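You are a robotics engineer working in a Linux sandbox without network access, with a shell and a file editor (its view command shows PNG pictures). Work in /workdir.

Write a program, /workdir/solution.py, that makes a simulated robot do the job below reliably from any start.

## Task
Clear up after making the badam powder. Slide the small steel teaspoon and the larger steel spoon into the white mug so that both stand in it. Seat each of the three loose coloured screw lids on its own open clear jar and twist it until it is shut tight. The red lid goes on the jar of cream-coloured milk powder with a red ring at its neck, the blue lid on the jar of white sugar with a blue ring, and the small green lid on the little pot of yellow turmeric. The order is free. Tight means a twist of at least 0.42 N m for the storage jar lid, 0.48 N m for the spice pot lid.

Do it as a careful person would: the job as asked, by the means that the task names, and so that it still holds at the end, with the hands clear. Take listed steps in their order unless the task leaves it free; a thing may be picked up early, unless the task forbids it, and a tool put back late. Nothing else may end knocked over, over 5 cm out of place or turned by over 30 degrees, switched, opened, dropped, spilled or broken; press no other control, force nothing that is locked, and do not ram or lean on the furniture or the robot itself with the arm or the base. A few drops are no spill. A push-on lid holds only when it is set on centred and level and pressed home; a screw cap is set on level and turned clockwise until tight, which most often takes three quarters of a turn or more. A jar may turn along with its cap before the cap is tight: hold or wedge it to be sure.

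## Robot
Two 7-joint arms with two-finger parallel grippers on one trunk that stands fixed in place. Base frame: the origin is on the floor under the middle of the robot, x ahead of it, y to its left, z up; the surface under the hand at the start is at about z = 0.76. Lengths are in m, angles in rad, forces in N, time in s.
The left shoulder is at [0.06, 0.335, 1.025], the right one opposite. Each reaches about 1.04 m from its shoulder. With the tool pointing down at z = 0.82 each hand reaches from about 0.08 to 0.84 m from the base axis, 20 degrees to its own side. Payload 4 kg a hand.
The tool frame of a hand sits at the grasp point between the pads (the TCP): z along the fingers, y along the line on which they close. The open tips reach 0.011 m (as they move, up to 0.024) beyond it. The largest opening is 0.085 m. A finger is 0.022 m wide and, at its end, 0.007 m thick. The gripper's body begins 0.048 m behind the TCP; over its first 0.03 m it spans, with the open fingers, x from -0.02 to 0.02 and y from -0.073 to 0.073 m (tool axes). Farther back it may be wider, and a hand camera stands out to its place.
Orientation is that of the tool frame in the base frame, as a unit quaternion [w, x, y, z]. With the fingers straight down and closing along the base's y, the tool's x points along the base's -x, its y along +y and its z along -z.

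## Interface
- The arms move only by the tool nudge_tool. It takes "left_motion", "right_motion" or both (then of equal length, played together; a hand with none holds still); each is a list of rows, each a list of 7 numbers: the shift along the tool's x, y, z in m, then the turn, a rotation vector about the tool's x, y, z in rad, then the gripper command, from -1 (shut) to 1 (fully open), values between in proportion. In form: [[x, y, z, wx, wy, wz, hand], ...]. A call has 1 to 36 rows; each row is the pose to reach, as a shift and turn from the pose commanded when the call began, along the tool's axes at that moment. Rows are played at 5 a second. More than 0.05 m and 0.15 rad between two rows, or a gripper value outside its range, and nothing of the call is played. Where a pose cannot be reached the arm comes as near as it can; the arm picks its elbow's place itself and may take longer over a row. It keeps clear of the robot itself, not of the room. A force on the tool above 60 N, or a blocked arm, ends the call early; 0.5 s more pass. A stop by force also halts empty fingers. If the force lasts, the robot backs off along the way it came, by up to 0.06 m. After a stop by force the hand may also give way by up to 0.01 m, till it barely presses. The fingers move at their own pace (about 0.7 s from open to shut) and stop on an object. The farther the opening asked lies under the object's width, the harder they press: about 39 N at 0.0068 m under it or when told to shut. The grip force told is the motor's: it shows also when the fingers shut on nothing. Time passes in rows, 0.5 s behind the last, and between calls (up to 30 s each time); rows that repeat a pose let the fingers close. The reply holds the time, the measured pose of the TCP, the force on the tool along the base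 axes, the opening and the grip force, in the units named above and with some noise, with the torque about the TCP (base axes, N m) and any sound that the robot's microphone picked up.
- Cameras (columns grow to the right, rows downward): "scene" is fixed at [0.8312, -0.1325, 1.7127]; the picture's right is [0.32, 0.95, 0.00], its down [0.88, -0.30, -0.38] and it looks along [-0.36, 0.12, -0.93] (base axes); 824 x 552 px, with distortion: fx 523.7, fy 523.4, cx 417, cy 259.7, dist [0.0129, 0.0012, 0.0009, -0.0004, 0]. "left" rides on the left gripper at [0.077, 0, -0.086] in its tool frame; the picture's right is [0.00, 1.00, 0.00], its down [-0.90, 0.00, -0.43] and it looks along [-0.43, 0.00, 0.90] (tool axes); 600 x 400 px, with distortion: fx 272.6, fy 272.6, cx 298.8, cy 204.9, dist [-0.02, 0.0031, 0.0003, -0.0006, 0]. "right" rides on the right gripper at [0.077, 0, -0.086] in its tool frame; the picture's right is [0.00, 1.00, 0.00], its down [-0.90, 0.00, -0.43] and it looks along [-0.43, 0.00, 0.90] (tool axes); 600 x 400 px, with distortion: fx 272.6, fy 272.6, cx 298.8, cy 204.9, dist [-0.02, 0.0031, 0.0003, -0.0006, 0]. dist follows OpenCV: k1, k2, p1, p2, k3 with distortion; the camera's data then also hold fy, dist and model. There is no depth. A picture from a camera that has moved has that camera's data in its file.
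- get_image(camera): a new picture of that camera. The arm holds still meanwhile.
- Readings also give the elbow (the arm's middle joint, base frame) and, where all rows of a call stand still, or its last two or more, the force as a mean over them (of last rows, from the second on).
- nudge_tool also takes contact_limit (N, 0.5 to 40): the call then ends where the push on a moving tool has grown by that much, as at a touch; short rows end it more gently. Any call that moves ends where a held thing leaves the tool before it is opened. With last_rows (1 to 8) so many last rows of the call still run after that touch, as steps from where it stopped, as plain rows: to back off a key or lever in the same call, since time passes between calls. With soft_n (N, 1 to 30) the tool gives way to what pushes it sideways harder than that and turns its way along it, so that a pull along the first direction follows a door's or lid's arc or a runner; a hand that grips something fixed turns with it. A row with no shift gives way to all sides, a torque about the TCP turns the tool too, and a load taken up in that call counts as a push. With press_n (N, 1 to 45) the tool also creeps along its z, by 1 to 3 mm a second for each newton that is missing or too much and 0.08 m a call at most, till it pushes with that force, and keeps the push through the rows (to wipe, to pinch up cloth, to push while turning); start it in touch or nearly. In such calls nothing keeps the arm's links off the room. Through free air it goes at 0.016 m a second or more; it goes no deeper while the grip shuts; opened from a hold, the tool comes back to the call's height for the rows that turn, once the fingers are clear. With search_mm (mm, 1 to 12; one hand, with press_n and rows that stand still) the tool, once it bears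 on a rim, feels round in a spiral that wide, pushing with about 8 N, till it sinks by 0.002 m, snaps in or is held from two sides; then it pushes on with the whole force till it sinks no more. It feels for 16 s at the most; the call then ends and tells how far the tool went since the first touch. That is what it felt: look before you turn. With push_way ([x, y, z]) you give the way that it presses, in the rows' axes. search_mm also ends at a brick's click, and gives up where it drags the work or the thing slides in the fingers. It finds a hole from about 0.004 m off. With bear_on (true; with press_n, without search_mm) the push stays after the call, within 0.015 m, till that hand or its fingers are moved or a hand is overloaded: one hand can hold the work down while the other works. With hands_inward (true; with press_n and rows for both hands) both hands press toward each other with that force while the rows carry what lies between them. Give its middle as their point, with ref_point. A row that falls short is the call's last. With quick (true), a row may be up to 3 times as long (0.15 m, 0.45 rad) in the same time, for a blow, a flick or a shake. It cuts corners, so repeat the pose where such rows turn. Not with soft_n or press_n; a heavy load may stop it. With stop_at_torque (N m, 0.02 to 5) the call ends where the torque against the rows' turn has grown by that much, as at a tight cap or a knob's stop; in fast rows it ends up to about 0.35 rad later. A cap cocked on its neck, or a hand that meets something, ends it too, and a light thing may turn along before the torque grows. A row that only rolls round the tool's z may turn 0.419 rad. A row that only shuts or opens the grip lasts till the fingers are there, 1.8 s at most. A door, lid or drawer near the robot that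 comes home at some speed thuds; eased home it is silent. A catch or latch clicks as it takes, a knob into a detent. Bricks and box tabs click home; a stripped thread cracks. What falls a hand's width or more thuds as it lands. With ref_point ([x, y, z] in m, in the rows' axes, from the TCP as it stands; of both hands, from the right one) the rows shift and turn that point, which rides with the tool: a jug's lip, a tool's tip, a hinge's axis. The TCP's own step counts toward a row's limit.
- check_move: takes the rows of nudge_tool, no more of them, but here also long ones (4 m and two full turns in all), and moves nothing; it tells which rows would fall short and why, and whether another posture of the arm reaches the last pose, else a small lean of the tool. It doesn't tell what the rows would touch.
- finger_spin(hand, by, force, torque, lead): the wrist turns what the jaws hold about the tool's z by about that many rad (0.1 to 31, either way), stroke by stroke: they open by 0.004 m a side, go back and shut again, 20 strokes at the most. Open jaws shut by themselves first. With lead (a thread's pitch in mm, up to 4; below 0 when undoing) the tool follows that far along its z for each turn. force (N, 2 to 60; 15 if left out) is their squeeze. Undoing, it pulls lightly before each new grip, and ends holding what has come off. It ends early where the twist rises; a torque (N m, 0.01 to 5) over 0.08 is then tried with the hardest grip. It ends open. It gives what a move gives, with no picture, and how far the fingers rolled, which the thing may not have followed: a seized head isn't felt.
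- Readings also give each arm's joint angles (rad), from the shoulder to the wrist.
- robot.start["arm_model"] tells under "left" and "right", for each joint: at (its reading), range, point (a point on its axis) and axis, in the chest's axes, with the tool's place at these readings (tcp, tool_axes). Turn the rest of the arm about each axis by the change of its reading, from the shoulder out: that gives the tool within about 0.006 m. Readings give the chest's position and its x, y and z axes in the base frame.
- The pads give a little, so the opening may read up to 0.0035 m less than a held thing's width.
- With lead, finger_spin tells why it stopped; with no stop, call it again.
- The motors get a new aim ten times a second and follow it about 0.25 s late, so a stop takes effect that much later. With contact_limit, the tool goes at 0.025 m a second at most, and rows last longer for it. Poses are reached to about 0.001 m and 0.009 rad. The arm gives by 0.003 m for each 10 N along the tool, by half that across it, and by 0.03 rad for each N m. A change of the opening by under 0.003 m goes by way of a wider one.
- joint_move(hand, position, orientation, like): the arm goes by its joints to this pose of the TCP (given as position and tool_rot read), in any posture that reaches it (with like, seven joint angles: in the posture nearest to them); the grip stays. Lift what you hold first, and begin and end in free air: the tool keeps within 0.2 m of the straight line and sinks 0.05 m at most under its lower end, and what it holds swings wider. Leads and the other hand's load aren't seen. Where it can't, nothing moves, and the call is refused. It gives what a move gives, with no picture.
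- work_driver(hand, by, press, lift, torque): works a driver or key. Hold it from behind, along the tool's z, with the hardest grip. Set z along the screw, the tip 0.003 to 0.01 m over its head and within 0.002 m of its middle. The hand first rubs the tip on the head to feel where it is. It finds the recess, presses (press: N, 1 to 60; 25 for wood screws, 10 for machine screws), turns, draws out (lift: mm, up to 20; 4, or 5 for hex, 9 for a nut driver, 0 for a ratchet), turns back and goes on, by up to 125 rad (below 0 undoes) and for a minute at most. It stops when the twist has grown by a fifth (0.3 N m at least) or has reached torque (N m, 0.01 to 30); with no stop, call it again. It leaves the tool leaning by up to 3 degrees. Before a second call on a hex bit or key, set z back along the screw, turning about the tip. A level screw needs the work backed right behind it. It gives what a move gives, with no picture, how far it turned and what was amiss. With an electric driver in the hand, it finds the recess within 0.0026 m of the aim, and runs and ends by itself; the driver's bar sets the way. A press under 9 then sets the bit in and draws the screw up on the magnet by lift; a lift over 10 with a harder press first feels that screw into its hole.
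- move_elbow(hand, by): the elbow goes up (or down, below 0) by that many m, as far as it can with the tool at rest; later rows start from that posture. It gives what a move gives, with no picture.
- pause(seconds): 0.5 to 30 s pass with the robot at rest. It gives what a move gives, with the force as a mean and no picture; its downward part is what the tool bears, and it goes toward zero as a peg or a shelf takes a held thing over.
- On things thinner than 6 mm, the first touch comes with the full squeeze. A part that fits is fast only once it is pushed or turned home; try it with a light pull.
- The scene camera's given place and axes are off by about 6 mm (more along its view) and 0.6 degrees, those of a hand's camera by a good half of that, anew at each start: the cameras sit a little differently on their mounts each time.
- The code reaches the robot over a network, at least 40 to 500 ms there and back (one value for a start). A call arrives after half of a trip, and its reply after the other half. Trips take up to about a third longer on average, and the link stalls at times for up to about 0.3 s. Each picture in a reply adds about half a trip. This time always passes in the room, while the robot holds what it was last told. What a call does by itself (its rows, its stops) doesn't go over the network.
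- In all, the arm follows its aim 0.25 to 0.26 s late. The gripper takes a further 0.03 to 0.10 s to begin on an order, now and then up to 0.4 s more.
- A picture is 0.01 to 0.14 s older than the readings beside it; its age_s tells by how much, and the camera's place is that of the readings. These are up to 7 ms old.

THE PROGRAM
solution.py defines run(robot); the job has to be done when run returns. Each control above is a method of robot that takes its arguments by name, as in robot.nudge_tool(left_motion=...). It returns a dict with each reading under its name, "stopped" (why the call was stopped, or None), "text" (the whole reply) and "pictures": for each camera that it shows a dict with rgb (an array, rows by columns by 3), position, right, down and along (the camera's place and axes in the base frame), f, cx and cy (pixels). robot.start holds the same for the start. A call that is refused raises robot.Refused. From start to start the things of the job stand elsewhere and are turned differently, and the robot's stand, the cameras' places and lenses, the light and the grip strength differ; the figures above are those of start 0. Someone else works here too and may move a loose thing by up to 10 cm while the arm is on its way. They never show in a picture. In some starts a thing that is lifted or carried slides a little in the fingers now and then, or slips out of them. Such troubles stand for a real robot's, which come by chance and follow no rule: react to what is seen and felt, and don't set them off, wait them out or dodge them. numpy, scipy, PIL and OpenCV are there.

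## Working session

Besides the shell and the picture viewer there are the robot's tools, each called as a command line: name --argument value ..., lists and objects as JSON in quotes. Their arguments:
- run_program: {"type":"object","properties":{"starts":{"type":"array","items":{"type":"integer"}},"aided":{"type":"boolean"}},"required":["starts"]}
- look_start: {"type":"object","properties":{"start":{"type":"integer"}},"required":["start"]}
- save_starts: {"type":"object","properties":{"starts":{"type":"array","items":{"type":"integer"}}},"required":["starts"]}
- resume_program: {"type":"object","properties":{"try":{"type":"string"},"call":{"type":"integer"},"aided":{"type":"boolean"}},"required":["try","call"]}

Start 0 reads:
clock: 0.0
left_position: [0.5156, 0.1719, 1.0347]
left_tool_rot: [0.0, 0.0, 1.0, 0.0]
left_wrist_force: [0.2, 0.5, 0.4]
left_wrist_torque: [-0.02, 0.01, -0.02]
left_opening: 0.0851
left_grasp_force: 0.0
left_joint angles: [-0.049, 0.503, -0.635, 1.332, 0.295, 1.401, 2.566]
left_elbow: [0.2594, 0.3498, 1.3953]
right_position: [0.5182, -0.1639, 1.0405]
right_tool_rot: [0.0, 0.0, 1.0, 0.0]
right_wrist_force: [-0.4, 0.2, 0.3]
right_wrist_torque: [0.01, 0.01, 0.02]
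right_opening: 0.0855
right_grasp_force: 0.0
right_joint angles: [-0.08, 0.538, -0.742, 1.295, 0.356, 1.44, 2.506]
right_elbow: [0.272, -0.3559, 1.3871]
chest position: [0.0001, -0.0001, 1.0247]
chest axes: [[1.0, -0.0002, 0.0], [0.0002, 1.0, 0.0], [0.0, 0.0, 1.0]]
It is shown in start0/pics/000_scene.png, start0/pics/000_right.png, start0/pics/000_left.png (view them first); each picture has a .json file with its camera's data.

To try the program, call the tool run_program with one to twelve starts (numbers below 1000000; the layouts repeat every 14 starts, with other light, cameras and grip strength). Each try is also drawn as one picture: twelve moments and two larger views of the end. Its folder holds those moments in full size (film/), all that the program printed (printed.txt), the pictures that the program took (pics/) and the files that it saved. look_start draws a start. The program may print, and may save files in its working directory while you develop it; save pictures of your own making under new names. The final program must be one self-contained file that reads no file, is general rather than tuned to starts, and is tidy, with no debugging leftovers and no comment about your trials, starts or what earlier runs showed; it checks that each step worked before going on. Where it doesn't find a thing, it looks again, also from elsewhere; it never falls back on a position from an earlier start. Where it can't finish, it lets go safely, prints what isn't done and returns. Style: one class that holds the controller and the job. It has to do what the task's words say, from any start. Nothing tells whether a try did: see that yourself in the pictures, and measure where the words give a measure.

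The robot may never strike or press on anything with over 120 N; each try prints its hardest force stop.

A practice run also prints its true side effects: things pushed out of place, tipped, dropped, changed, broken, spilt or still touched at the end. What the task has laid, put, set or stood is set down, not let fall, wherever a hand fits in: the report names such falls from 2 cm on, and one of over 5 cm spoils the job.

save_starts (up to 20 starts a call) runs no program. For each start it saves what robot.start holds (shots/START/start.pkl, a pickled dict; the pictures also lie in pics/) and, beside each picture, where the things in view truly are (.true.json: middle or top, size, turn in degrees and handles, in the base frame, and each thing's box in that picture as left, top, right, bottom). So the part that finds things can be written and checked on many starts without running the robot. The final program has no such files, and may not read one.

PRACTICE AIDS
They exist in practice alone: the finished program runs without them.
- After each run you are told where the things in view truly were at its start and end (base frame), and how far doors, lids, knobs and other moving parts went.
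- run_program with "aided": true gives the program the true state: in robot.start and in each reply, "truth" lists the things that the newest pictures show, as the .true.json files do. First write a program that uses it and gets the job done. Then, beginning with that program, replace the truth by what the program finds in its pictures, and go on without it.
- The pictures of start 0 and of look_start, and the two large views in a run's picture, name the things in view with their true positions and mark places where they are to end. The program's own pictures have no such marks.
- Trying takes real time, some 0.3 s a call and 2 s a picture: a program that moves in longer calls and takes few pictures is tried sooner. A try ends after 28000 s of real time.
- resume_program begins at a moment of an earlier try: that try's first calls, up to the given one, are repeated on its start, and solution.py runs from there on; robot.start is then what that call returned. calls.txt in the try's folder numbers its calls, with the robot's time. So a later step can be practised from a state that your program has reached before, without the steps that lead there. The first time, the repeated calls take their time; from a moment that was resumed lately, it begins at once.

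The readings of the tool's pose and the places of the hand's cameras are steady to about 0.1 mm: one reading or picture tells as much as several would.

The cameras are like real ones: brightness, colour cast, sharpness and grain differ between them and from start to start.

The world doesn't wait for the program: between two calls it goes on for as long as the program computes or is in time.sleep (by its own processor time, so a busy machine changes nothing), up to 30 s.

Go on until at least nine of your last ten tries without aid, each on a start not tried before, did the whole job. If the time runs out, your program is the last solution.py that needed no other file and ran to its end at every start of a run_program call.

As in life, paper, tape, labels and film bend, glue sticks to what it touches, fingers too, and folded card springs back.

```bash
cd /workdir; ls -laR . | head -50; cat start0/pics/*.json; nproc; free -g; python3 -c "import cv2, scipy, numpy, sys; print(cv2.__version__, scipy.__version__, numpy.__version__, sys.version)"; pip list 2>/dev/null
```

```text
.:
total 16
drwxr-xr-x  4 agent agent 4096 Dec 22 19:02 .
drwxr-xr-x 22 root  root  4096 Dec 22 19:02 ..
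drwxr-xr-x  2 agent agent 4096 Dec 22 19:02 pics
drwxr-xr-x  3 agent agent 4096 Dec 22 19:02 start0

./pics:
total 8
drwxr-xr-x 2 agent agent 4096 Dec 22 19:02 .
drwxr-xr-x 4 agent agent 4096 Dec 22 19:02 ..

./start0:
total 12
drwxr-xr-x 3 agent agent 4096 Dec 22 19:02 .
drwxr-xr-x 4 agent agent 4096 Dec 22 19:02 ..
drwxr-xr-x 2 agent agent 4096 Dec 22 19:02 pics

./start0/pics:
total 1196
drwxr-xr-x 2 agent agent   4096 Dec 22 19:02 .
drwxr-xr-x 3 agent agent   4096 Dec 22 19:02 ..
-rw-r--r-- 1 agent agent    272 Jan  1  1970 000_left.json
-rw-r--r-- 1 agent agent 295095 Jan  1  1970 000_left.png
-rw-r--r-- 1 agent agent    272 Jan  1  1970 000_right.json
-rw-r--r-- 1 agent agent 322237 Jan  1  1970 000_right.png
-rw-r--r-- 1 agent agent    275 Jan  1  1970 000_scene.json
-rw-r--r-- 1 agent agent 577831 Jan  1  1970 000_scene.png
{"position": [0.4387, 0.1723, 1.1202], "right": [0.0004, 1.0, 0.0005], "down": [0.9029, -0.0006, 0.4298], "along": [0.4298, 0.0004, -0.9029], "f": 272.6, "cx": 298.8, "cy": 204.9, "fy": 272.6, "dist": [-0.02, 0.0031, 0.0003, -0.0006, 0], "model": "radial", "age_s": 0.016}{"position": [0.4415, -0.1639, 1.1267], "right": [0.0006, 1.0, 0.0008], "down": [0.9028, -0.001, 0.4301], "along": [0.4301, 0.0005, -0.9028], "f": 272.6, "cx": 298.8, "cy": 204.9, "fy": 272.6, "dist": [-0.02, 0.0031, 0.0003, -0.0006, 0], "model": "radial", "age_s": 0.027}{"position": [0.8312, -0.1325, 1.7127], "right": [0.3199, 0.9474, 0.0], "down": [0.8763, -0.2959, -0.3801], "along": [-0.3601, 0.1216, -0.925], "f": 523.7, "cx": 417.0, "cy": 259.7, "fy": 523.4, "dist": [0.0129, 0.0012, 0.0009, -0.0004, 0], "model": "radial", "age_s": 0.075}2
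               total        used        free      shared  buff/cache   available
Mem:               3           0           3           0           0           3
Swap:              0           0           0
4.12.0 1.16.1 2.3.5 3.13.15 (main, Aug  5 2026, 12:25:43) [GCC 15.3.0]
```

View /workdir/start0/pics/000_scene.png

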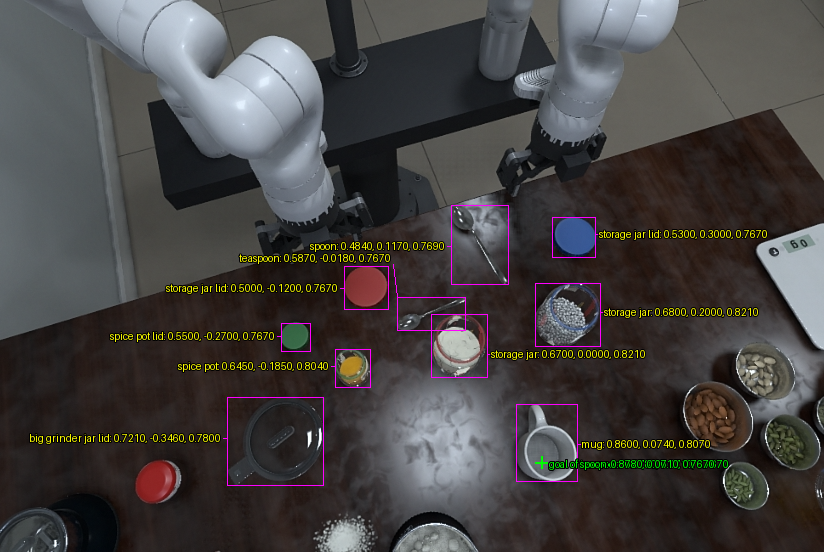

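View /workdir/start0/pics/000_left.png

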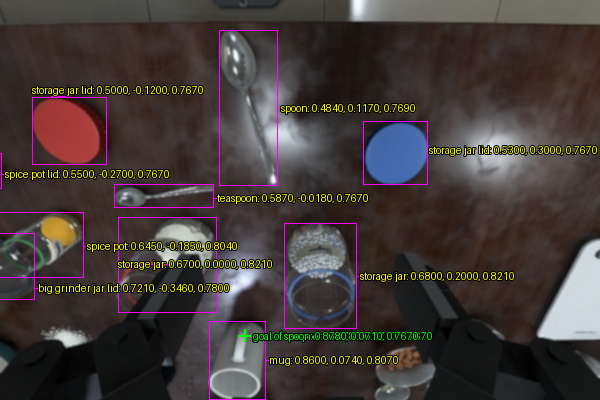

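View /workdir/start0/pics/000_right.png

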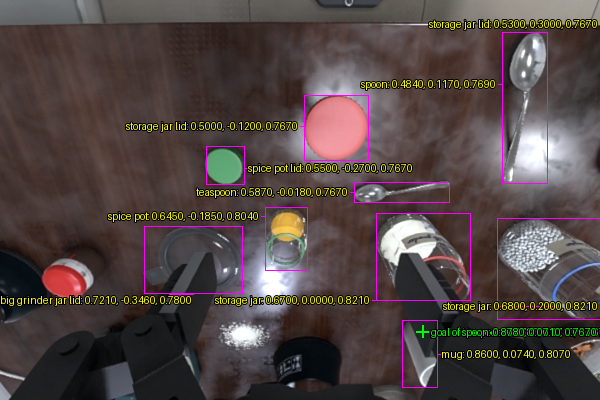

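save_starts --starts '[0,1,2,3,4,5,6,7,8,9,10,11,12,13,14,15,16,17,18,19]'

```text
shots/0: start.pkl, pics/000_scene.true.json, pics/000_right.true.json, pics/000_left.true.json
shots/1: start.pkl, pics/000_scene.true.json, pics/000_right.true.json, pics/000_left.true.json
shots/2: start.pkl, pics/000_scene.true.json, pics/000_right.true.json, pics/000_left.true.json
shots/3: start.pkl, pics/000_scene.true.json, pics/000_right.true.json, pics/000_left.true.json
shots/4: start.pkl, pics/000_scene.true.json, pics/000_right.true.json, pics/000_left.true.json
shots/5: start.pkl, pics/000_scene.true.json, pics/000_right.true.json, pics/000_left.true.json
shots/6: start.pkl, pics/000_scene.true.json, pics/000_right.true.json, pics/000_left.true.json
shots/7: start.pkl, pics/000_scene.true.json, pics/000_right.true.json, pics/000_left.true.json
shots/8: start.pkl, pics/000_scene.true.json, pics/000_right.true.json, pics/000_left.true.json
shots/9: start.pkl, pics/000_scene.true.json, pics/000_right.true.json, pics/000_left.true.json
shots/10: start.pkl, pics/000_scene.true.json, pics/000_right.true.json, pics/000_left.true.json
shots/11: start.pkl, pics/000_scene.true.json, pics/000_right.true.json, pics/000_left.true.json
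shots/12: start.pkl, pics/000_scene.true.json, pics/000_right.true.json, pics/000_left.true.json
shots/13: start.pkl, pics/000_scene.true.json, pics/000_right.true.json, pics/000_left.true.json
shots/14: start.pkl, pics/000_scene.true.json, pics/000_right.true.json, pics/000_left.true.json
shots/15: start.pkl, pics/000_scene.true.json, pics/000_right.true.json, pics/000_left.true.json
shots/16: start.pkl, pics/000_scene.true.json, pics/000_right.true.json, pics/000_left.true.json
shots/17: start.pkl, pics/000_scene.true.json, pics/000_right.true.json, pics/000_left.true.json
shots/18: start.pkl, pics/000_scene.true.json, pics/000_right.true.json, pics/000_left.true.json
shots/19: start.pkl, pics/000_scene.true.json, pics/000_right.true.json, pics/000_left.true.json
```

```bash
cd /workdir; ls -R shots/0; cat shots/0/pics/000_scene.true.json; echo; python3 -c "
import pickle
s=pickle.load(open('shots/0/start.pkl','rb'))
for k,v in s.items():
    if k=='pictures':
        for c,p in v.items(): print(c,{kk:(vv if kk!='rgb' else vv.shape) for kk,vv in p.items()})
    else: print(k,':',v)
"
```

```text
shots/0:
pics
start.pkl

shots/0/pics:
000_left.json
000_left.png
000_left.true.json
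000_right.json
000_right.png
000_right.true.json
000_scene.json
000_scene.png
000_scene.true.json
{"time_s": 0.0, "things": [{"name": "teaspoon", "centre": [0.587, -0.018, 0.767], "size": [0.14, 0.029, 0.014], "yaw": -85.0, "tilt": 0, "foot_top_z": [0.76, 0.774], "handles": [[0.585, 0.001, 0.767]], "box": [397, 297, 465, 330]}, {"name": "mug", "top": [0.878, 0.071, 0.767], "size": [0.051, 0.051], "yaw": 170.0}, {"name": "spoon", "centre": [0.484, 0.117, 0.769], "size": [0.189, 0.039, 0.018], "yaw": -168.0, "tilt": 0, "foot_top_z": [0.76, 0.778], "handles": [[0.51, 0.123, 0.768]], "box": [451, 205, 508, 284]}, {"name": "storage jar", "centre": [0.67, 0.0, 0.821], "size": [0.09, 0.09, 0.123], "yaw": -90.0, "tilt": 0, "foot_top_z": [0.76, 0.883], "box": [431, 314, 487, 377]}, {"name": "storage jar", "centre": [0.68, 0.2, 0.821], "size": [0.09, 0.09, 0.123], "yaw": -90.0, "tilt": 0, "foot_top_z": [0.76, 0.883], "box": [535, 283, 600, 346]}, {"name": "spice pot", "centre": [0.645, -0.185, 0.804], "size": [0.056, 0.056, 0.088], "yaw": 155.0, "tilt": 0, "foot_top_z": [0.76, 0.848], "box": [335, 349, 370, 387]}, {"name": "storage jar lid", "centre": [0.5, -0.12, 0.767], "size": [0.082, 0.081, 0.015], "yaw": -90.0, "tilt": 0, "foot_top_z": [0.76, 0.775], "box": [344, 266, 388, 309]}, {"name": "spice pot lid", "centre": [0.55, -0.27, 0.767], "size": [0.05, 0.05, 0.015], "yaw": -90.0, "tilt": 0, "foot_top_z": [0.76, 0.775], "box": [281, 323, 310, 351]}, {"name": "storage jar lid", "centre": [0.53, 0.3, 0.767], "size": [0.082, 0.081, 0.015], "yaw": -90.0, "tilt": 0, "foot_top_z": [0.76, 0.775], "box": [552, 217, 595, 257]}, {"name": "big grinder jar lid", "centre": [0.721, -0.346, 0.78], "size": [0.17, 0.136, 0.04], "yaw": -70.0, "tilt": 0, "foot_top_z": [0.76, 0.8], "handles": [[0.715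, -0.33, 0.789]], "box": [227, 397, 323, 485]}, {"name": "mug", "centre": [0.86, 0.074, 0.807], "size": [0.116, 0.078, 0.095], "yaw": 170.0, "tilt": 0, "foot_top_z": [0.76, 0.855], "handles": [[0.808, 0.083, 0.815]], "box": [516, 404, 577, 481]}]}
stopped : None
text : clock: 0.0
left_position: [0.5156, 0.1719, 1.0347]
left_tool_rot: [0.0, 0.0, 1.0, 0.0]
left_wrist_force: [0.2, 0.5, 0.4]
left_wrist_torque: [-0.02, 0.01, -0.02]
left_opening: 0.0851
left_grasp_force: 0.0
left_joint angles: [-0.049, 0.503, -0.635, 1.332, 0.295, 1.401, 2.566]
left_elbow: [0.2594, 0.3498, 1.3953]
right_position: [0.5182, -0.1639, 1.0405]
right_tool_rot: [0.0, 0.0, 1.0, 0.0]
right_wrist_force: [-0.4, 0.2, 0.3]
right_wrist_torque: [0.01, 0.01, 0.02]
right_opening: 0.0855
right_grasp_force: 0.0
right_joint angles: [-0.08, 0.538, -0.742, 1.295, 0.356, 1.44, 2.506]
right_elbow: [0.272, -0.3559, 1.3871]
chest position: [0.0001, -0.0001, 1.0247]
chest axes: [[1.0, -0.0002, 0.0], [0.0002, 1.0, 0.0], [0.0, 0.0, 1.0]]
clock : 0.0
left_position : [0.5156, 0.1719, 1.0347]
left_tool_rot : [0.0, 0.0, 1.0, 0.0]
left_wrist_force : [0.2, 0.5, 0.4]
left_wrist_torque : [-0.02, 0.01, -0.02]
left_opening : 0.0851
left_grasp_force : 0.0
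left_joint angles : [-0.049, 0.503, -0.635, 1.332, 0.295, 1.401, 2.566]
left_elbow : [0.2594, 0.3498, 1.3953]
right_position : [0.5182, -0.1639, 1.0405]
right_tool_rot : [0.0, 0.0, 1.0, 0.0]
right_wrist_force : [-0.4, 0.2, 0.3]
right_wrist_torque : [0.01, 0.01, 0.02]
right_opening : 0.0855
right_grasp_force : 0.0
right_joint angles : [-0.08, 0.538, -0.742, 1.295, 0.356, 1.44, 2.506]
right_elbow : [0.272, -0.3559, 1.3871]
chest position : [0.0001, -0.0001, 1.0247]
chest axes : [[1.0, -0.0002, 0.0], [0.0002, 1.0, 0.0], [0.0, 0.0, 1.0]]
scene {'position': array([ 0.8312, -0.1325,  1.7127]), 'right': array([0.3199, 0.9474, 0.    ]), 'down': array([ 0.8763, -0.2959, -0.3801]), 'along': array([-0.3601,  0.1216, -0.925 ]), 'f': 523.7, 'cx': 417.0, 'cy': 259.7, 'fy': 523.4, 'dist': array([ 0.0129,  0.0012,  0.0009, -0.0004,  0.    ]), 'model': 'radial', 'age_s': 0.075, 'rgb': (552, 824, 3)}
right {'position': array([ 0.4415, -0.1639,  1.1267]), 'right': array([6.e-04, 1.e+00, 8.e-04]), 'down': array([ 0.9028, -0.001 ,  0.4301]), 'along': array([ 4.301e-01,  5.000e-04, -9.028e-01]), 'f': 272.6, 'cx': 298.8, 'cy': 204.9, 'fy': 272.6, 'dist': array([-0.02  ,  0.0031,  0.0003, -0.0006,  0.    ]), 'model': 'radial', 'age_s': 0.027, 'rgb': (400, 600, 3)}
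left {'position': array([0.4387, 0.1723, 1.1202]), 'right': array([4.e-04, 1.e+00, 5.e-04]), 'down': array([ 9.029e-01, -6.000e-04,  4.298e-01]), 'along': array([ 4.298e-01,  4.000e-04, -9.029e-01]), 'f': 272.6, 'cx': 298.8, 'cy': 204.9, 'fy': 272.6, 'dist': array([-0.02  ,  0.0031,  0.0003, -0.0006,  0.    ]), 'model': 'radial', 'age_s': 0.016, 'rgb': (400, 600, 3)}
arm_model : {'left': {'at': [-0.04887, 0.50265, -0.6353, 1.33116, 0.29409, 1.40115, 2.56581], 'range': [[-3.05433, 3.05433], [-2.19911, 2.19911], [-3.05433, 3.05433], [0.03491, 2.53073], [-3.05433, 3.05433], [-2.04204, 2.04204], [-3.05433, 3.05433]], 'point': [[0.06, 0.33, -0.1284], [0.0597, 0.3354, 0.0], [0.1607, 0.3467, 0.1844], [0.2588, 0.3464, 0.3705], [0.4281, 0.2292, 0.3372], [0.5156, 0.1722, 0.3193], [0.5155, 0.172, 0.1519]], 'axis': [[0.0, 0.0, -1.0], [-0.0489, 0.9988, 0.0], [0.4812, 0.0236, 0.8763], [0.48, 0.8294, -0.2859], [0.8268, -0.5367, -0.1687], [0.5445, 0.8388, -0.0001], [0.0, -0.0002, -1.0]], 'slides': [False, False, False, False, False, False, False], 'tcp': [0.5155, 0.172, 0.0098], 'tool_axes': [[-1.0, 0.0, 0.0], [0.0, 1.0, -0.0002], [0.0, -0.0002, -1.0]]}, 'right': {'at': [-0.07959, 0.53791, -0.74107, 1.29469, 0.35622, 1.44059, 2.50664], 'range': [[-3.05433, 3.05433], [-2.19911, 2.19911], [-3.05433, 3.05433], [0.03491, 2.53073], [-3.05433, 3.05433], [-2.04204, 2.04204], [-3.05433, 3.05433]], 'point': [[0.06, -0.33, -0.1284], [0.0596, -0.3354, 0.0], [0.1665, -0.3503, 0.1807], [0.2706, -0.3539, 0.3636], [0.4337, -0.2263, 0.3388], [0.5182, -0.1639, 0.3251], [0.5182, -0.1637, 0.1576]], 'axis': [[0.0, 0.0, 1.0], [0.0795, 0.9968, 0.0], [-0.5107, 0.0407, -0.8588], [-0.5193, 0.7815, 0.3458], [-0.7985, -0.5879, 0.1295], [-0.5929, 0.8053, 0.0], [-0.0003, -0.0003, 1.0]], 'slides': [False, False, False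, False, False, False, False], 'tcp': [0.5182, -0.1637, 0.0156], 'tool_axes': [[-1.0, 0.0004, -0.0003], [0.0004, 1.0, 0.0003], [0.0003, 0.0003, -1.0]]}}
```

```bash
cd /workdir; cat > show_truth.py <<'E'
import json,sys,pickle
for s in range(20):
    th={}
    for c in ['scene','left','right']:
        for t in json.load(open(f'shots/{s}/pics/000_{c}.true.json'))['things']:
            if 'centre' in t: th[(t['name'],tuple(t['centre']))]=t
    st=pickle.load(open(f'shots/{s}/start.pkl','rb'))
    print('---',s,st['left_position'],st['right_position'],st['chest position'],st['pictures']['scene']['position'],st['pictures']['scene']['f'],st['pictures']['left']['f'])
    for k,t in sorted(th.items()):
        print('  ',t['name'],t['centre'],t['size'],t['yaw'],t['foot_top_z'])
E
python3 show_truth.py
python3 -c "
from PIL import Image
for g in range(4):
    im=Image.new('RGB',(824*2,552*2))
    for i in range(4):
        im.paste(Image.open(f'shots/{g*4+i}/pics/000_scene.png'),((i%2)*824,(i//2)*552))
    im.save(f'/tmp/m{g}.png')
"
```

```text
--- 0 [0.5156, 0.1719, 1.0347] [0.5182, -0.1639, 1.0405] [0.0001, -0.0001, 1.0247] [ 0.8312 -0.1325  1.7127] 523.7 272.6
   big grinder jar lid [0.721, -0.346, 0.78] [0.17, 0.136, 0.04] -70.0 [0.76, 0.8]
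   mug [0.86, 0.074, 0.807] [0.116, 0.078, 0.095] 170.0 [0.76, 0.855]
   spice pot [0.645, -0.185, 0.804] [0.056, 0.056, 0.088] 155.0 [0.76, 0.848]
   spice pot lid [0.55, -0.27, 0.767] [0.05, 0.05, 0.015] -90.0 [0.76, 0.775]
   spoon [0.484, 0.117, 0.769] [0.189, 0.039, 0.018] -168.0 [0.76, 0.778]
   storage jar [0.67, 0.0, 0.821] [0.09, 0.09, 0.123] -90.0 [0.76, 0.883]
   storage jar [0.68, 0.2, 0.821] [0.09, 0.09, 0.123] -90.0 [0.76, 0.883]
   storage jar lid [0.5, -0.12, 0.767] [0.082, 0.081, 0.015] -90.0 [0.76, 0.775]
   storage jar lid [0.53, 0.3, 0.767] [0.082, 0.081, 0.015] -90.0 [0.76, 0.775]
   teaspoon [0.587, -0.018, 0.767] [0.14, 0.029, 0.014] -85.0 [0.76, 0.774]
--- 1 [0.4582, 0.292, 1.1058] [0.4314, -0.1593, 1.0708] [0.0, 0.0001, 1.0249] [0.6603 0.3043 1.7348] 663.2 272.6
   spice pot [0.689, -0.115, 0.804] [0.056, 0.056, 0.088] 107.0 [0.76, 0.848]
   spice pot lid [0.6, -0.22, 0.767] [0.05, 0.05, 0.015] -90.0 [0.76, 0.775]
   spoon [0.481, 0.276, 0.769] [0.189, 0.039, 0.018] 79.0 [0.76, 0.778]
   storage jar [0.72, 0.05, 0.821] [0.09, 0.09, 0.123] -90.0 [0.76, 0.883]
   storage jar [0.73, 0.25, 0.821] [0.09, 0.09, 0.123] -90.0 [0.76, 0.883]
   storage jar lid [0.55, -0.07, 0.767] [0.082, 0.081, 0.015] -90.0 [0.76, 0.775]
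   storage jar lid [0.58, 0.35, 0.767] [0.082, 0.081, 0.015] -90.0 [0.76, 0.775]
   teaspoon [0.476, -0.055, 0.767] [0.14, 0.029, 0.014] 87.0 [0.76, 0.774]
--- 2 [0.4373, 0.1426, 1.0962] [0.4212, -0.1853, 1.068] [0.0, 0.0, 1.0248] [ 0.5384 -0.2506  1.7783] 592.3 272.6
   big grinder jar lid [0.671, -0.396, 0.78] [0.17, 0.136, 0.04] -70.0 [0.76, 0.8]
   spice pot [0.676, -0.224, 0.804] [0.056, 0.056, 0.088] -12.0 [0.76, 0.848]
   spice pot lid [0.5, -0.32, 0.767] [0.05, 0.05, 0.015] -90.0 [0.76, 0.775]
   spoon [0.43, 0.083, 0.769] [0.189, 0.039, 0.018] 143.0 [0.76, 0.778]
   storage jar [0.62, -0.05, 0.821] [0.09, 0.09, 0.123] -90.0 [0.76, 0.883]
   storage jar [0.63, 0.15, 0.821] [0.09, 0.09, 0.123] -90.0 [0.76, 0.883]
   storage jar lid [0.45, -0.17, 0.767] [0.082, 0.081, 0.015] -90.0 [0.76, 0.775]
   storage jar lid [0.48, 0.25, 0.767] [0.082, 0.081, 0.015] -90.0 [0.76, 0.775]
   teaspoon [0.386, -0.063, 0.767] [0.14, 0.029, 0.014] -22.0 [0.76, 0.774]
--- 3 [0.4633, 0.2842, 1.04] [0.4432, -0.1217, 1.0653] [0.0, -0.0, 1.0247] [ 0.5718 -0.1021  1.811 ] 440.5 272.6
   big grinder jar lid [0.671, -0.346, 0.78] [0.17, 0.136, 0.04] -70.0 [0.76, 0.8]
   spice pot [0.586, -0.149, 0.804] [0.056, 0.056, 0.088] -52.0 [0.76, 0.848]
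   spice pot lid [0.5, -0.27, 0.767] [0.05, 0.05, 0.015] -90.0 [0.76, 0.775]
   spoon [0.356, 0.368, 0.769] [0.189, 0.039, 0.018] -87.0 [0.76, 0.778]
   storage jar [0.62, 0.0, 0.821] [0.09, 0.09, 0.123] -90.0 [0.76, 0.883]
   storage jar [0.63, 0.2, 0.821] [0.09, 0.09, 0.123] -90.0 [0.76, 0.883]
   storage jar lid [0.45, -0.12, 0.767] [0.082, 0.081, 0.015] -90.0 [0.76, 0.775]
   storage jar lid [0.48, 0.3, 0.767] [0.082, 0.081, 0.015] -90.0 [0.76, 0.775]
   teaspoon [0.378, 0.178, 0.767] [0.14, 0.029, 0.014] -135.0 [0.76, 0.774]
--- 4 [0.4177, 0.1925, 1.0699] [0.4322, -0.1571, 1.058] [-0.0001, 0.0001, 1.0249] [0.8875 0.1398 1.7277] 486.0 272.6
   big grinder jar lid [0.721, -0.346, 0.78] [0.17, 0.136, 0.04] -70.0 [0.76, 0.8]
   spice pot [0.604, -0.156, 0.804] [0.056, 0.056, 0.088] -129.0 [0.76, 0.848]
   spice pot lid [0.55, -0.27, 0.767] [0.05, 0.05, 0.015] -90.0 [0.76, 0.775]
   spoon [0.5, 0.15, 0.769] [0.189, 0.039, 0.018] 0.0 [0.76, 0.778]
   storage jar [0.67, 0.0, 0.821] [0.09, 0.09, 0.123] -90.0 [0.76, 0.883]
   storage jar [0.68, 0.2, 0.821] [0.09, 0.09, 0.123] -90.0 [0.76, 0.883]
   storage jar lid [0.5, -0.12, 0.767] [0.082, 0.081, 0.015] -90.0 [0.76, 0.775]
   storage jar lid [0.53, 0.3, 0.767] [0.082, 0.081, 0.015] -90.0 [0.76, 0.775]
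   teaspoon [0.467, 0.057, 0.767] [0.14, 0.029, 0.014] 133.0 [0.76, 0.774]
--- 5 [0.4029, 0.2213, 1.1333] [0.4285, -0.1668, 1.0704] [0.0001, 0.0, 1.0248] [ 0.8549 -0.0064  1.7827] 508.1 272.6
   big grinder jar lid [0.721, -0.346, 0.78] [0.17, 0.136, 0.04] -70.0 [0.76, 0.8]
   spice pot [0.738, -0.188, 0.804] [0.056, 0.056, 0.088] -9.0 [0.76, 0.848]
   spice pot lid [0.55, -0.27, 0.767] [0.05, 0.05, 0.015] -90.0 [0.76, 0.775]
   spoon [0.514, 0.182, 0.769] [0.189, 0.039, 0.018] 176.0 [0.76, 0.778]
   storage jar [0.67, 0.0, 0.821] [0.09, 0.09, 0.123] -90.0 [0.76, 0.883]
   storage jar [0.68, 0.2, 0.821] [0.09, 0.09, 0.123] -90.0 [0.76, 0.883]
   storage jar lid [0.5, -0.12, 0.767] [0.082, 0.081, 0.015] -90.0 [0.76, 0.775]
   storage jar lid [0.53, 0.3, 0.767] [0.082, 0.081, 0.015] -90.0 [0.76, 0.775]
   teaspoon [0.447, 0.034, 0.767] [0.14, 0.029, 0.014] -179.0 [0.76, 0.774]
--- 6 [0.476, 0.263, 1.0312] [0.4486, -0.1018, 1.0439] [0.0002, -0.0, 1.0248] [ 0.6077 -0.0745  1.842 ] 616.5 272.6
   big grinder jar lid [0.671, -0.346, 0.78] [0.17, 0.136, 0.04] -70.0 [0.76, 0.8]
   spice pot [0.558, -0.171, 0.804] [0.056, 0.056, 0.088] 162.0 [0.76, 0.848]
   spice pot lid [0.5, -0.27, 0.767] [0.05, 0.05, 0.015] -90.0 [0.76, 0.775]
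   spoon [0.383, 0.276, 0.769] [0.189, 0.039, 0.018] 81.0 [0.76, 0.778]
   storage jar [0.62, 0.0, 0.821] [0.09, 0.09, 0.123] -90.0 [0.76, 0.883]
   storage jar [0.63, 0.2, 0.821] [0.09, 0.09, 0.123] -90.0 [0.76, 0.883]
   storage jar lid [0.45, -0.12, 0.767] [0.082, 0.081, 0.015] -90.0 [0.76, 0.775]
   storage jar lid [0.48, 0.3, 0.767] [0.082, 0.081, 0.015] -90.0 [0.76, 0.775]
   teaspoon [0.414, 0.022, 0.767] [0.14, 0.029, 0.014] 117.0 [0.76, 0.774]
--- 7 [0.4607, 0.2884, 1.1029] [0.4488, -0.1002, 1.0677] [0.0002, 0.0001, 1.0247] [ 0.687  -0.1143  1.774 ] 612.8 272.6
   big grinder jar lid [0.721, -0.296, 0.78] [0.17, 0.136, 0.04] -70.0 [0.76, 0.8]
   spice pot [0.662, -0.135, 0.804] [0.056, 0.056, 0.088] 25.0 [0.76, 0.848]
   spice pot lid [0.55, -0.22, 0.767] [0.05, 0.05, 0.015] -90.0 [0.76, 0.775]
   spoon [0.5, 0.2, 0.769] [0.189, 0.039, 0.018] 0.0 [0.76, 0.778]
   storage jar [0.67, 0.05, 0.821] [0.09, 0.09, 0.123] -90.0 [0.76, 0.883]
   storage jar [0.68, 0.25, 0.821] [0.09, 0.09, 0.123] -90.0 [0.76, 0.883]
   storage jar lid [0.5, -0.07, 0.767] [0.082, 0.081, 0.015] -90.0 [0.76, 0.775]
   storage jar lid [0.53, 0.35, 0.767] [0.082, 0.081, 0.015] -90.0 [0.76, 0.775]
   teaspoon [0.469, 0.084, 0.767] [0.14, 0.029, 0.014] 106.0 [0.76, 0.774]
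--- 8 [0.5083, 0.1915, 1.0308] [0.4354, -0.1477, 1.0742] [0.0002, -0.0001, 1.0249] [ 0.7311 -0.2175  1.7292] 626.7 272.6
   big grinder jar lid [0.671, -0.346, 0.78] [0.17, 0.136, 0.04] -70.0 [0.76, 0.8]
   mug [0.822, 0.177, 0.807] [0.116, 0.078, 0.095] 152.0 [0.76, 0.855]
   spice pot [0.559, -0.173, 0.804] [0.056, 0.056, 0.088] 162.0 [0.76, 0.848]
   spice pot lid [0.5, -0.27, 0.767] [0.05, 0.05, 0.015] -90.0 [0.76, 0.775]
   spoon [0.385, 0.051, 0.769] [0.189, 0.039, 0.018] -49.0 [0.76, 0.778]
   storage jar [0.62, 0.0, 0.821] [0.09, 0.09, 0.123] -90.0 [0.76, 0.883]
   storage jar [0.63, 0.2, 0.821] [0.09, 0.09, 0.123] -90.0 [0.76, 0.883]
   storage jar lid [0.45, -0.12, 0.767] [0.082, 0.081, 0.015] -90.0 [0.76, 0.775]
   storage jar lid [0.48, 0.3, 0.767] [0.082, 0.081, 0.015] -90.0 [0.76, 0.775]
   teaspoon [0.414, 0.218, 0.767] [0.14, 0.029, 0.014] -175.0 [0.76, 0.774]
--- 9 [0.5002, 0.2118, 1.0556] [0.4696, -0.2739, 1.045] [0.0001, -0.0001, 1.0249] [ 0.6287 -0.0512  1.7662] 552.3 272.6
   big grinder jar lid [0.721, -0.396, 0.78] [0.17, 0.136, 0.04] -70.0 [0.76, 0.8]
   mug [0.8, 0.012, 0.807] [0.116, 0.078, 0.095] -121.0 [0.76, 0.855]
   spice pot [0.725, -0.226, 0.804] [0.056, 0.056, 0.088] -126.0 [0.76, 0.848]
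   spice pot lid [0.55, -0.32, 0.767] [0.05, 0.05, 0.015] -90.0 [0.76, 0.775]
   spoon [0.524, 0.139, 0.769] [0.189, 0.039, 0.018] -21.0 [0.76, 0.778]
   storage jar [0.67, -0.05, 0.821] [0.09, 0.09, 0.123] -90.0 [0.76, 0.883]
   storage jar [0.68, 0.15, 0.821] [0.09, 0.09, 0.123] -90.0 [0.76, 0.883]
   storage jar lid [0.5, -0.17, 0.767] [0.082, 0.081, 0.015] -90.0 [0.76, 0.775]
   storage jar lid [0.53, 0.25, 0.767] [0.082, 0.081, 0.015] -90.0 [0.76, 0.775]
   teaspoon [0.534, -0.008, 0.767] [0.14, 0.029, 0.014] -75.0 [0.76, 0.774]
--- 10 [0.4968, 0.2198, 1.0544] [0.4393, -0.1362, 1.0501] [-0.0001, 0.0002, 1.0248] [0.7091 0.0422 1.7888] 553.8 272.6
   big grinder jar lid [0.721, -0.296, 0.78] [0.17, 0.136, 0.04] -70.0 [0.76, 0.8]
   spice pot [0.723, -0.146, 0.804] [0.056, 0.056, 0.088] 101.0 [0.76, 0.848]
   spice pot lid [0.55, -0.22, 0.767] [0.05, 0.05, 0.015] -90.0 [0.76, 0.775]
   spoon [0.461, 0.149, 0.769] [0.189, 0.039, 0.018] 6.0 [0.76, 0.778]
   storage jar [0.67, 0.05, 0.821] [0.09, 0.09, 0.123] -90.0 [0.76, 0.883]
   storage jar [0.68, 0.25, 0.821] [0.09, 0.09, 0.123] -90.0 [0.76, 0.883]
   storage jar lid [0.5, -0.07, 0.767] [0.082, 0.081, 0.015] -90.0 [0.76, 0.775]
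   storage jar lid [0.53, 0.35, 0.767] [0.082, 0.081, 0.015] -90.0 [0.76, 0.775]
   teaspoon [0.516, 0.042, 0.767] [0.14, 0.029, 0.014] -16.0 [0.76, 0.774]
--- 11 [0.4088, 0.2104, 1.088] [0.4204, -0.1859, 1.0725] [0.0, 0.0, 1.0249] [0.4533 0.1295 1.7452] 523.0 272.6
   big grinder jar lid [0.671, -0.346, 0.78] [0.17, 0.136, 0.04] -70.0 [0.76, 0.8]
   mug [0.74, 0.162, 0.807] [0.116, 0.078, 0.095] -75.0 [0.76, 0.855]
   spice pot [0.678, -0.183, 0.804] [0.056, 0.056, 0.088] -56.0 [0.76, 0.848]
   spice pot lid [0.5, -0.27, 0.767] [0.05, 0.05, 0.015] -90.0 [0.76, 0.775]
   spoon [0.411, 0.103, 0.769] [0.189, 0.039, 0.018] 176.0 [0.76, 0.778]
   storage jar [0.62, 0.0, 0.821] [0.09, 0.09, 0.123] -90.0 [0.76, 0.883]
   storage jar [0.63, 0.2, 0.821] [0.09, 0.09, 0.123] -90.0 [0.76, 0.883]
   storage jar lid [0.45, -0.12, 0.767] [0.082, 0.081, 0.015] -90.0 [0.76, 0.775]
   storage jar lid [0.48, 0.3, 0.767] [0.082, 0.081, 0.015] -90.0 [0.76, 0.775]
   teaspoon [0.414, 0.007, 0.767] [0.14, 0.029, 0.014] 23.0 [0.76, 0.774]
--- 12 [0.4244, 0.1776, 1.0774] [0.4483, -0.1022, 1.0374] [0.0, -0.0001, 1.0248] [0.7258 0.3809 1.7028] 692.3 272.6
   spice pot [0.784, -0.147, 0.804] [0.056, 0.056, 0.088] -2.0 [0.76, 0.848]
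   spice pot lid [0.6, -0.22, 0.767] [0.05, 0.05, 0.015] -90.0 [0.76, 0.775]
   spoon [0.529, 0.171, 0.769] [0.189, 0.039, 0.018] 2.0 [0.76, 0.778]
   storage jar [0.72, 0.05, 0.821] [0.09, 0.09, 0.123] -90.0 [0.76, 0.883]
   storage jar [0.73, 0.25, 0.821] [0.09, 0.09, 0.123] -90.0 [0.76, 0.883]
   storage jar lid [0.55, -0.07, 0.767] [0.082, 0.081, 0.015] -90.0 [0.76, 0.775]
   storage jar lid [0.58, 0.35, 0.767] [0.082, 0.081, 0.015] -90.0 [0.76, 0.775]
   teaspoon [0.552, 0.059, 0.767] [0.14, 0.029, 0.014] 89.0 [0.76, 0.774]
--- 13 [0.5032, 0.2053, 1.056] [0.4125, -0.2035, 1.1061] [-0.0, -0.0002, 1.0247] [ 0.8637 -0.0097  2.1849] 676.2 272.6
   spice pot [0.745, -0.233, 0.804] [0.056, 0.056, 0.088] -127.0 [0.76, 0.848]
   spice pot lid [0.55, -0.32, 0.767] [0.05, 0.05, 0.015] -90.0 [0.76, 0.775]
   spoon [0.453, 0.14, 0.769] [0.189, 0.039, 0.018] -168.0 [0.76, 0.778]
   storage jar [0.67, -0.05, 0.821] [0.09, 0.09, 0.123] -90.0 [0.76, 0.883]
   storage jar [0.68, 0.15, 0.821] [0.09, 0.09, 0.123] -90.0 [0.76, 0.883]
   storage jar lid [0.5, -0.17, 0.767] [0.082, 0.081, 0.015] -90.0 [0.76, 0.775]
   storage jar lid [0.53, 0.25, 0.767] [0.082, 0.081, 0.015] -90.0 [0.76, 0.775]
   teaspoon [0.429, -0.019, 0.767] [0.14, 0.029, 0.014] -59.0 [0.76, 0.774]
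--- 14 [0.4365, 0.1442, 1.0704] [0.4354, -0.1483, 1.0742] [-0.0, 0.0, 1.0247] [0.8163 0.0077 1.7309] 546.9 272.6
   spice pot [0.645, -0.185, 0.804] [0.056, 0.056, 0.088] 155.0 [0.76, 0.848]
   spice pot lid [0.55, -0.27, 0.767] [0.05, 0.05, 0.015] -90.0 [0.76, 0.775]
   spoon [0.484, 0.117, 0.769] [0.189, 0.039, 0.018] -168.0 [0.76, 0.778]
   storage jar [0.67, 0.0, 0.821] [0.09, 0.09, 0.123] -90.0 [0.76, 0.883]
   storage jar [0.68, 0.2, 0.821] [0.09, 0.09, 0.123] -90.0 [0.76, 0.883]
   storage jar lid [0.5, -0.12, 0.767] [0.082, 0.081, 0.015] -90.0 [0.76, 0.775]
   storage jar lid [0.53, 0.3, 0.767] [0.082, 0.081, 0.015] -90.0 [0.76, 0.775]
   teaspoon [0.587, -0.018, 0.767] [0.14, 0.029, 0.014] -84.0 [0.76, 0.774]
--- 15 [0.3997, 0.2273, 1.1165] [0.4338, -0.1528, 1.0796] [-0.0, -0.0001, 1.025] [ 0.6708 -0.1181  1.7527] 580.7 272.6
   spice pot [0.689, -0.115, 0.804] [0.056, 0.056, 0.088] 107.0 [0.76, 0.848]
   spice pot lid [0.6, -0.22, 0.767] [0.05, 0.05, 0.015] -90.0 [0.76, 0.775]
   spoon [0.481, 0.276, 0.769] [0.189, 0.039, 0.018] 79.0 [0.76, 0.778]
   storage jar [0.72, 0.05, 0.821] [0.09, 0.09, 0.123] -90.0 [0.76, 0.883]
   storage jar [0.73, 0.25, 0.821] [0.09, 0.09, 0.123] -90.0 [0.76, 0.883]
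   storage jar lid [0.55, -0.07, 0.767] [0.082, 0.081, 0.015] -90.0 [0.76, 0.775]
   storage jar lid [0.58, 0.35, 0.767] [0.082, 0.081, 0.015] -90.0 [0.76, 0.775]
   teaspoon [0.476, -0.055, 0.767] [0.14, 0.029, 0.014] 87.0 [0.76, 0.774]
--- 16 [0.4447, 0.116, 1.0447] [0.5021, -0.2079, 1.0421] [0.0002, -0.0001, 1.0248] [ 0.5862 -0.1726  1.7848] 542.0 272.6
   big grinder jar lid [0.671, -0.396, 0.78] [0.17, 0.136, 0.04] -70.0 [0.76, 0.8]
   spice pot [0.676, -0.224, 0.804] [0.056, 0.056, 0.088] -12.0 [0.76, 0.848]
   spice pot lid [0.5, -0.32, 0.767] [0.05, 0.05, 0.015] -90.0 [0.76, 0.775]
   spoon [0.43, 0.083, 0.769] [0.189, 0.039, 0.018] 143.0 [0.76, 0.778]
   storage jar [0.62, -0.05, 0.821] [0.09, 0.09, 0.123] -90.0 [0.76, 0.883]
   storage jar [0.63, 0.15, 0.821] [0.09, 0.09, 0.123] -90.0 [0.76, 0.883]
   storage jar lid [0.45, -0.17, 0.767] [0.082, 0.081, 0.015] -90.0 [0.76, 0.775]
   storage jar lid [0.48, 0.25, 0.767] [0.082, 0.081, 0.015] -90.0 [0.76, 0.775]
   teaspoon [0.386, -0.063, 0.767] [0.14, 0.029, 0.014] -22.0 [0.76, 0.774]
--- 17 [0.4181, 0.1911, 1.0906] [0.4406, -0.1315, 1.0746] [-0.0001, -0.0001, 1.0249] [0.8519 0.1049 1.7693] 536.5 272.6
   big grinder jar lid [0.671, -0.346, 0.78] [0.17, 0.136, 0.04] -70.0 [0.76, 0.8]
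   spice pot [0.586, -0.149, 0.804] [0.056, 0.056, 0.088] -52.0 [0.76, 0.848]
   spice pot lid [0.5, -0.27, 0.767] [0.05, 0.05, 0.015] -90.0 [0.76, 0.775]
   spoon [0.356, 0.368, 0.769] [0.189, 0.039, 0.018] -87.0 [0.76, 0.778]
   storage jar [0.62, 0.0, 0.821] [0.09, 0.09, 0.123] -90.0 [0.76, 0.883]
   storage jar [0.63, 0.2, 0.821] [0.09, 0.09, 0.123] -90.0 [0.76, 0.883]
   storage jar lid [0.45, -0.12, 0.767] [0.082, 0.081, 0.015] -90.0 [0.76, 0.775]
   storage jar lid [0.48, 0.3, 0.767] [0.082, 0.081, 0.015] -90.0 [0.76, 0.775]
   teaspoon [0.378, 0.178, 0.767] [0.14, 0.029, 0.014] -135.0 [0.76, 0.774]
--- 18 [0.4268, 0.171, 1.0674] [0.4342, -0.1508, 1.1077] [0.0001, -0.0, 1.0248] [0.747  0.0253 1.794 ] 509.2 272.6
   spice pot [0.604, -0.156, 0.804] [0.056, 0.056, 0.088] -129.0 [0.76, 0.848]
   spice pot lid [0.55, -0.27, 0.767] [0.05, 0.05, 0.015] -90.0 [0.76, 0.775]
   spoon [0.5, 0.15, 0.769] [0.189, 0.039, 0.018] 0.0 [0.76, 0.778]
   storage jar [0.67, 0.0, 0.821] [0.09, 0.09, 0.123] -90.0 [0.76, 0.883]
   storage jar [0.68, 0.2, 0.821] [0.09, 0.09, 0.123] -90.0 [0.76, 0.883]
   storage jar lid [0.5, -0.12, 0.767] [0.082, 0.081, 0.015] -90.0 [0.76, 0.775]
   storage jar lid [0.53, 0.3, 0.767] [0.082, 0.081, 0.015] -90.0 [0.76, 0.775]
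   teaspoon [0.467, 0.057, 0.767] [0.14, 0.029, 0.014] 133.0 [0.76, 0.774]
--- 19 [0.4048, 0.218, 1.1135] [0.4993, -0.2148, 1.055] [0.0001, -0.0, 1.0248] [ 0.6761 -0.2463  1.7713] 577.5 272.6
   big grinder jar lid [0.721, -0.346, 0.78] [0.17, 0.136, 0.04] -70.0 [0.76, 0.8]
   spice pot [0.738, -0.188, 0.804] [0.056, 0.056, 0.088] -9.0 [0.76, 0.848]
   spice pot lid [0.55, -0.27, 0.767] [0.05, 0.05, 0.015] -90.0 [0.76, 0.775]
   spoon [0.514, 0.182, 0.769] [0.189, 0.039, 0.018] 176.0 [0.76, 0.778]
   storage jar [0.67, 0.0, 0.821] [0.09, 0.09, 0.123] -90.0 [0.76, 0.883]
   storage jar [0.68, 0.2, 0.821] [0.09, 0.09, 0.123] -90.0 [0.76, 0.883]
   storage jar lid [0.5, -0.12, 0.767] [0.082, 0.081, 0.015] -90.0 [0.76, 0.775]
   storage jar lid [0.53, 0.3, 0.767] [0.082, 0.081, 0.015] -90.0 [0.76, 0.775]
   teaspoon [0.447, 0.034, 0.767] [0.14, 0.029, 0.014] -179.0 [0.76, 0.774]
```

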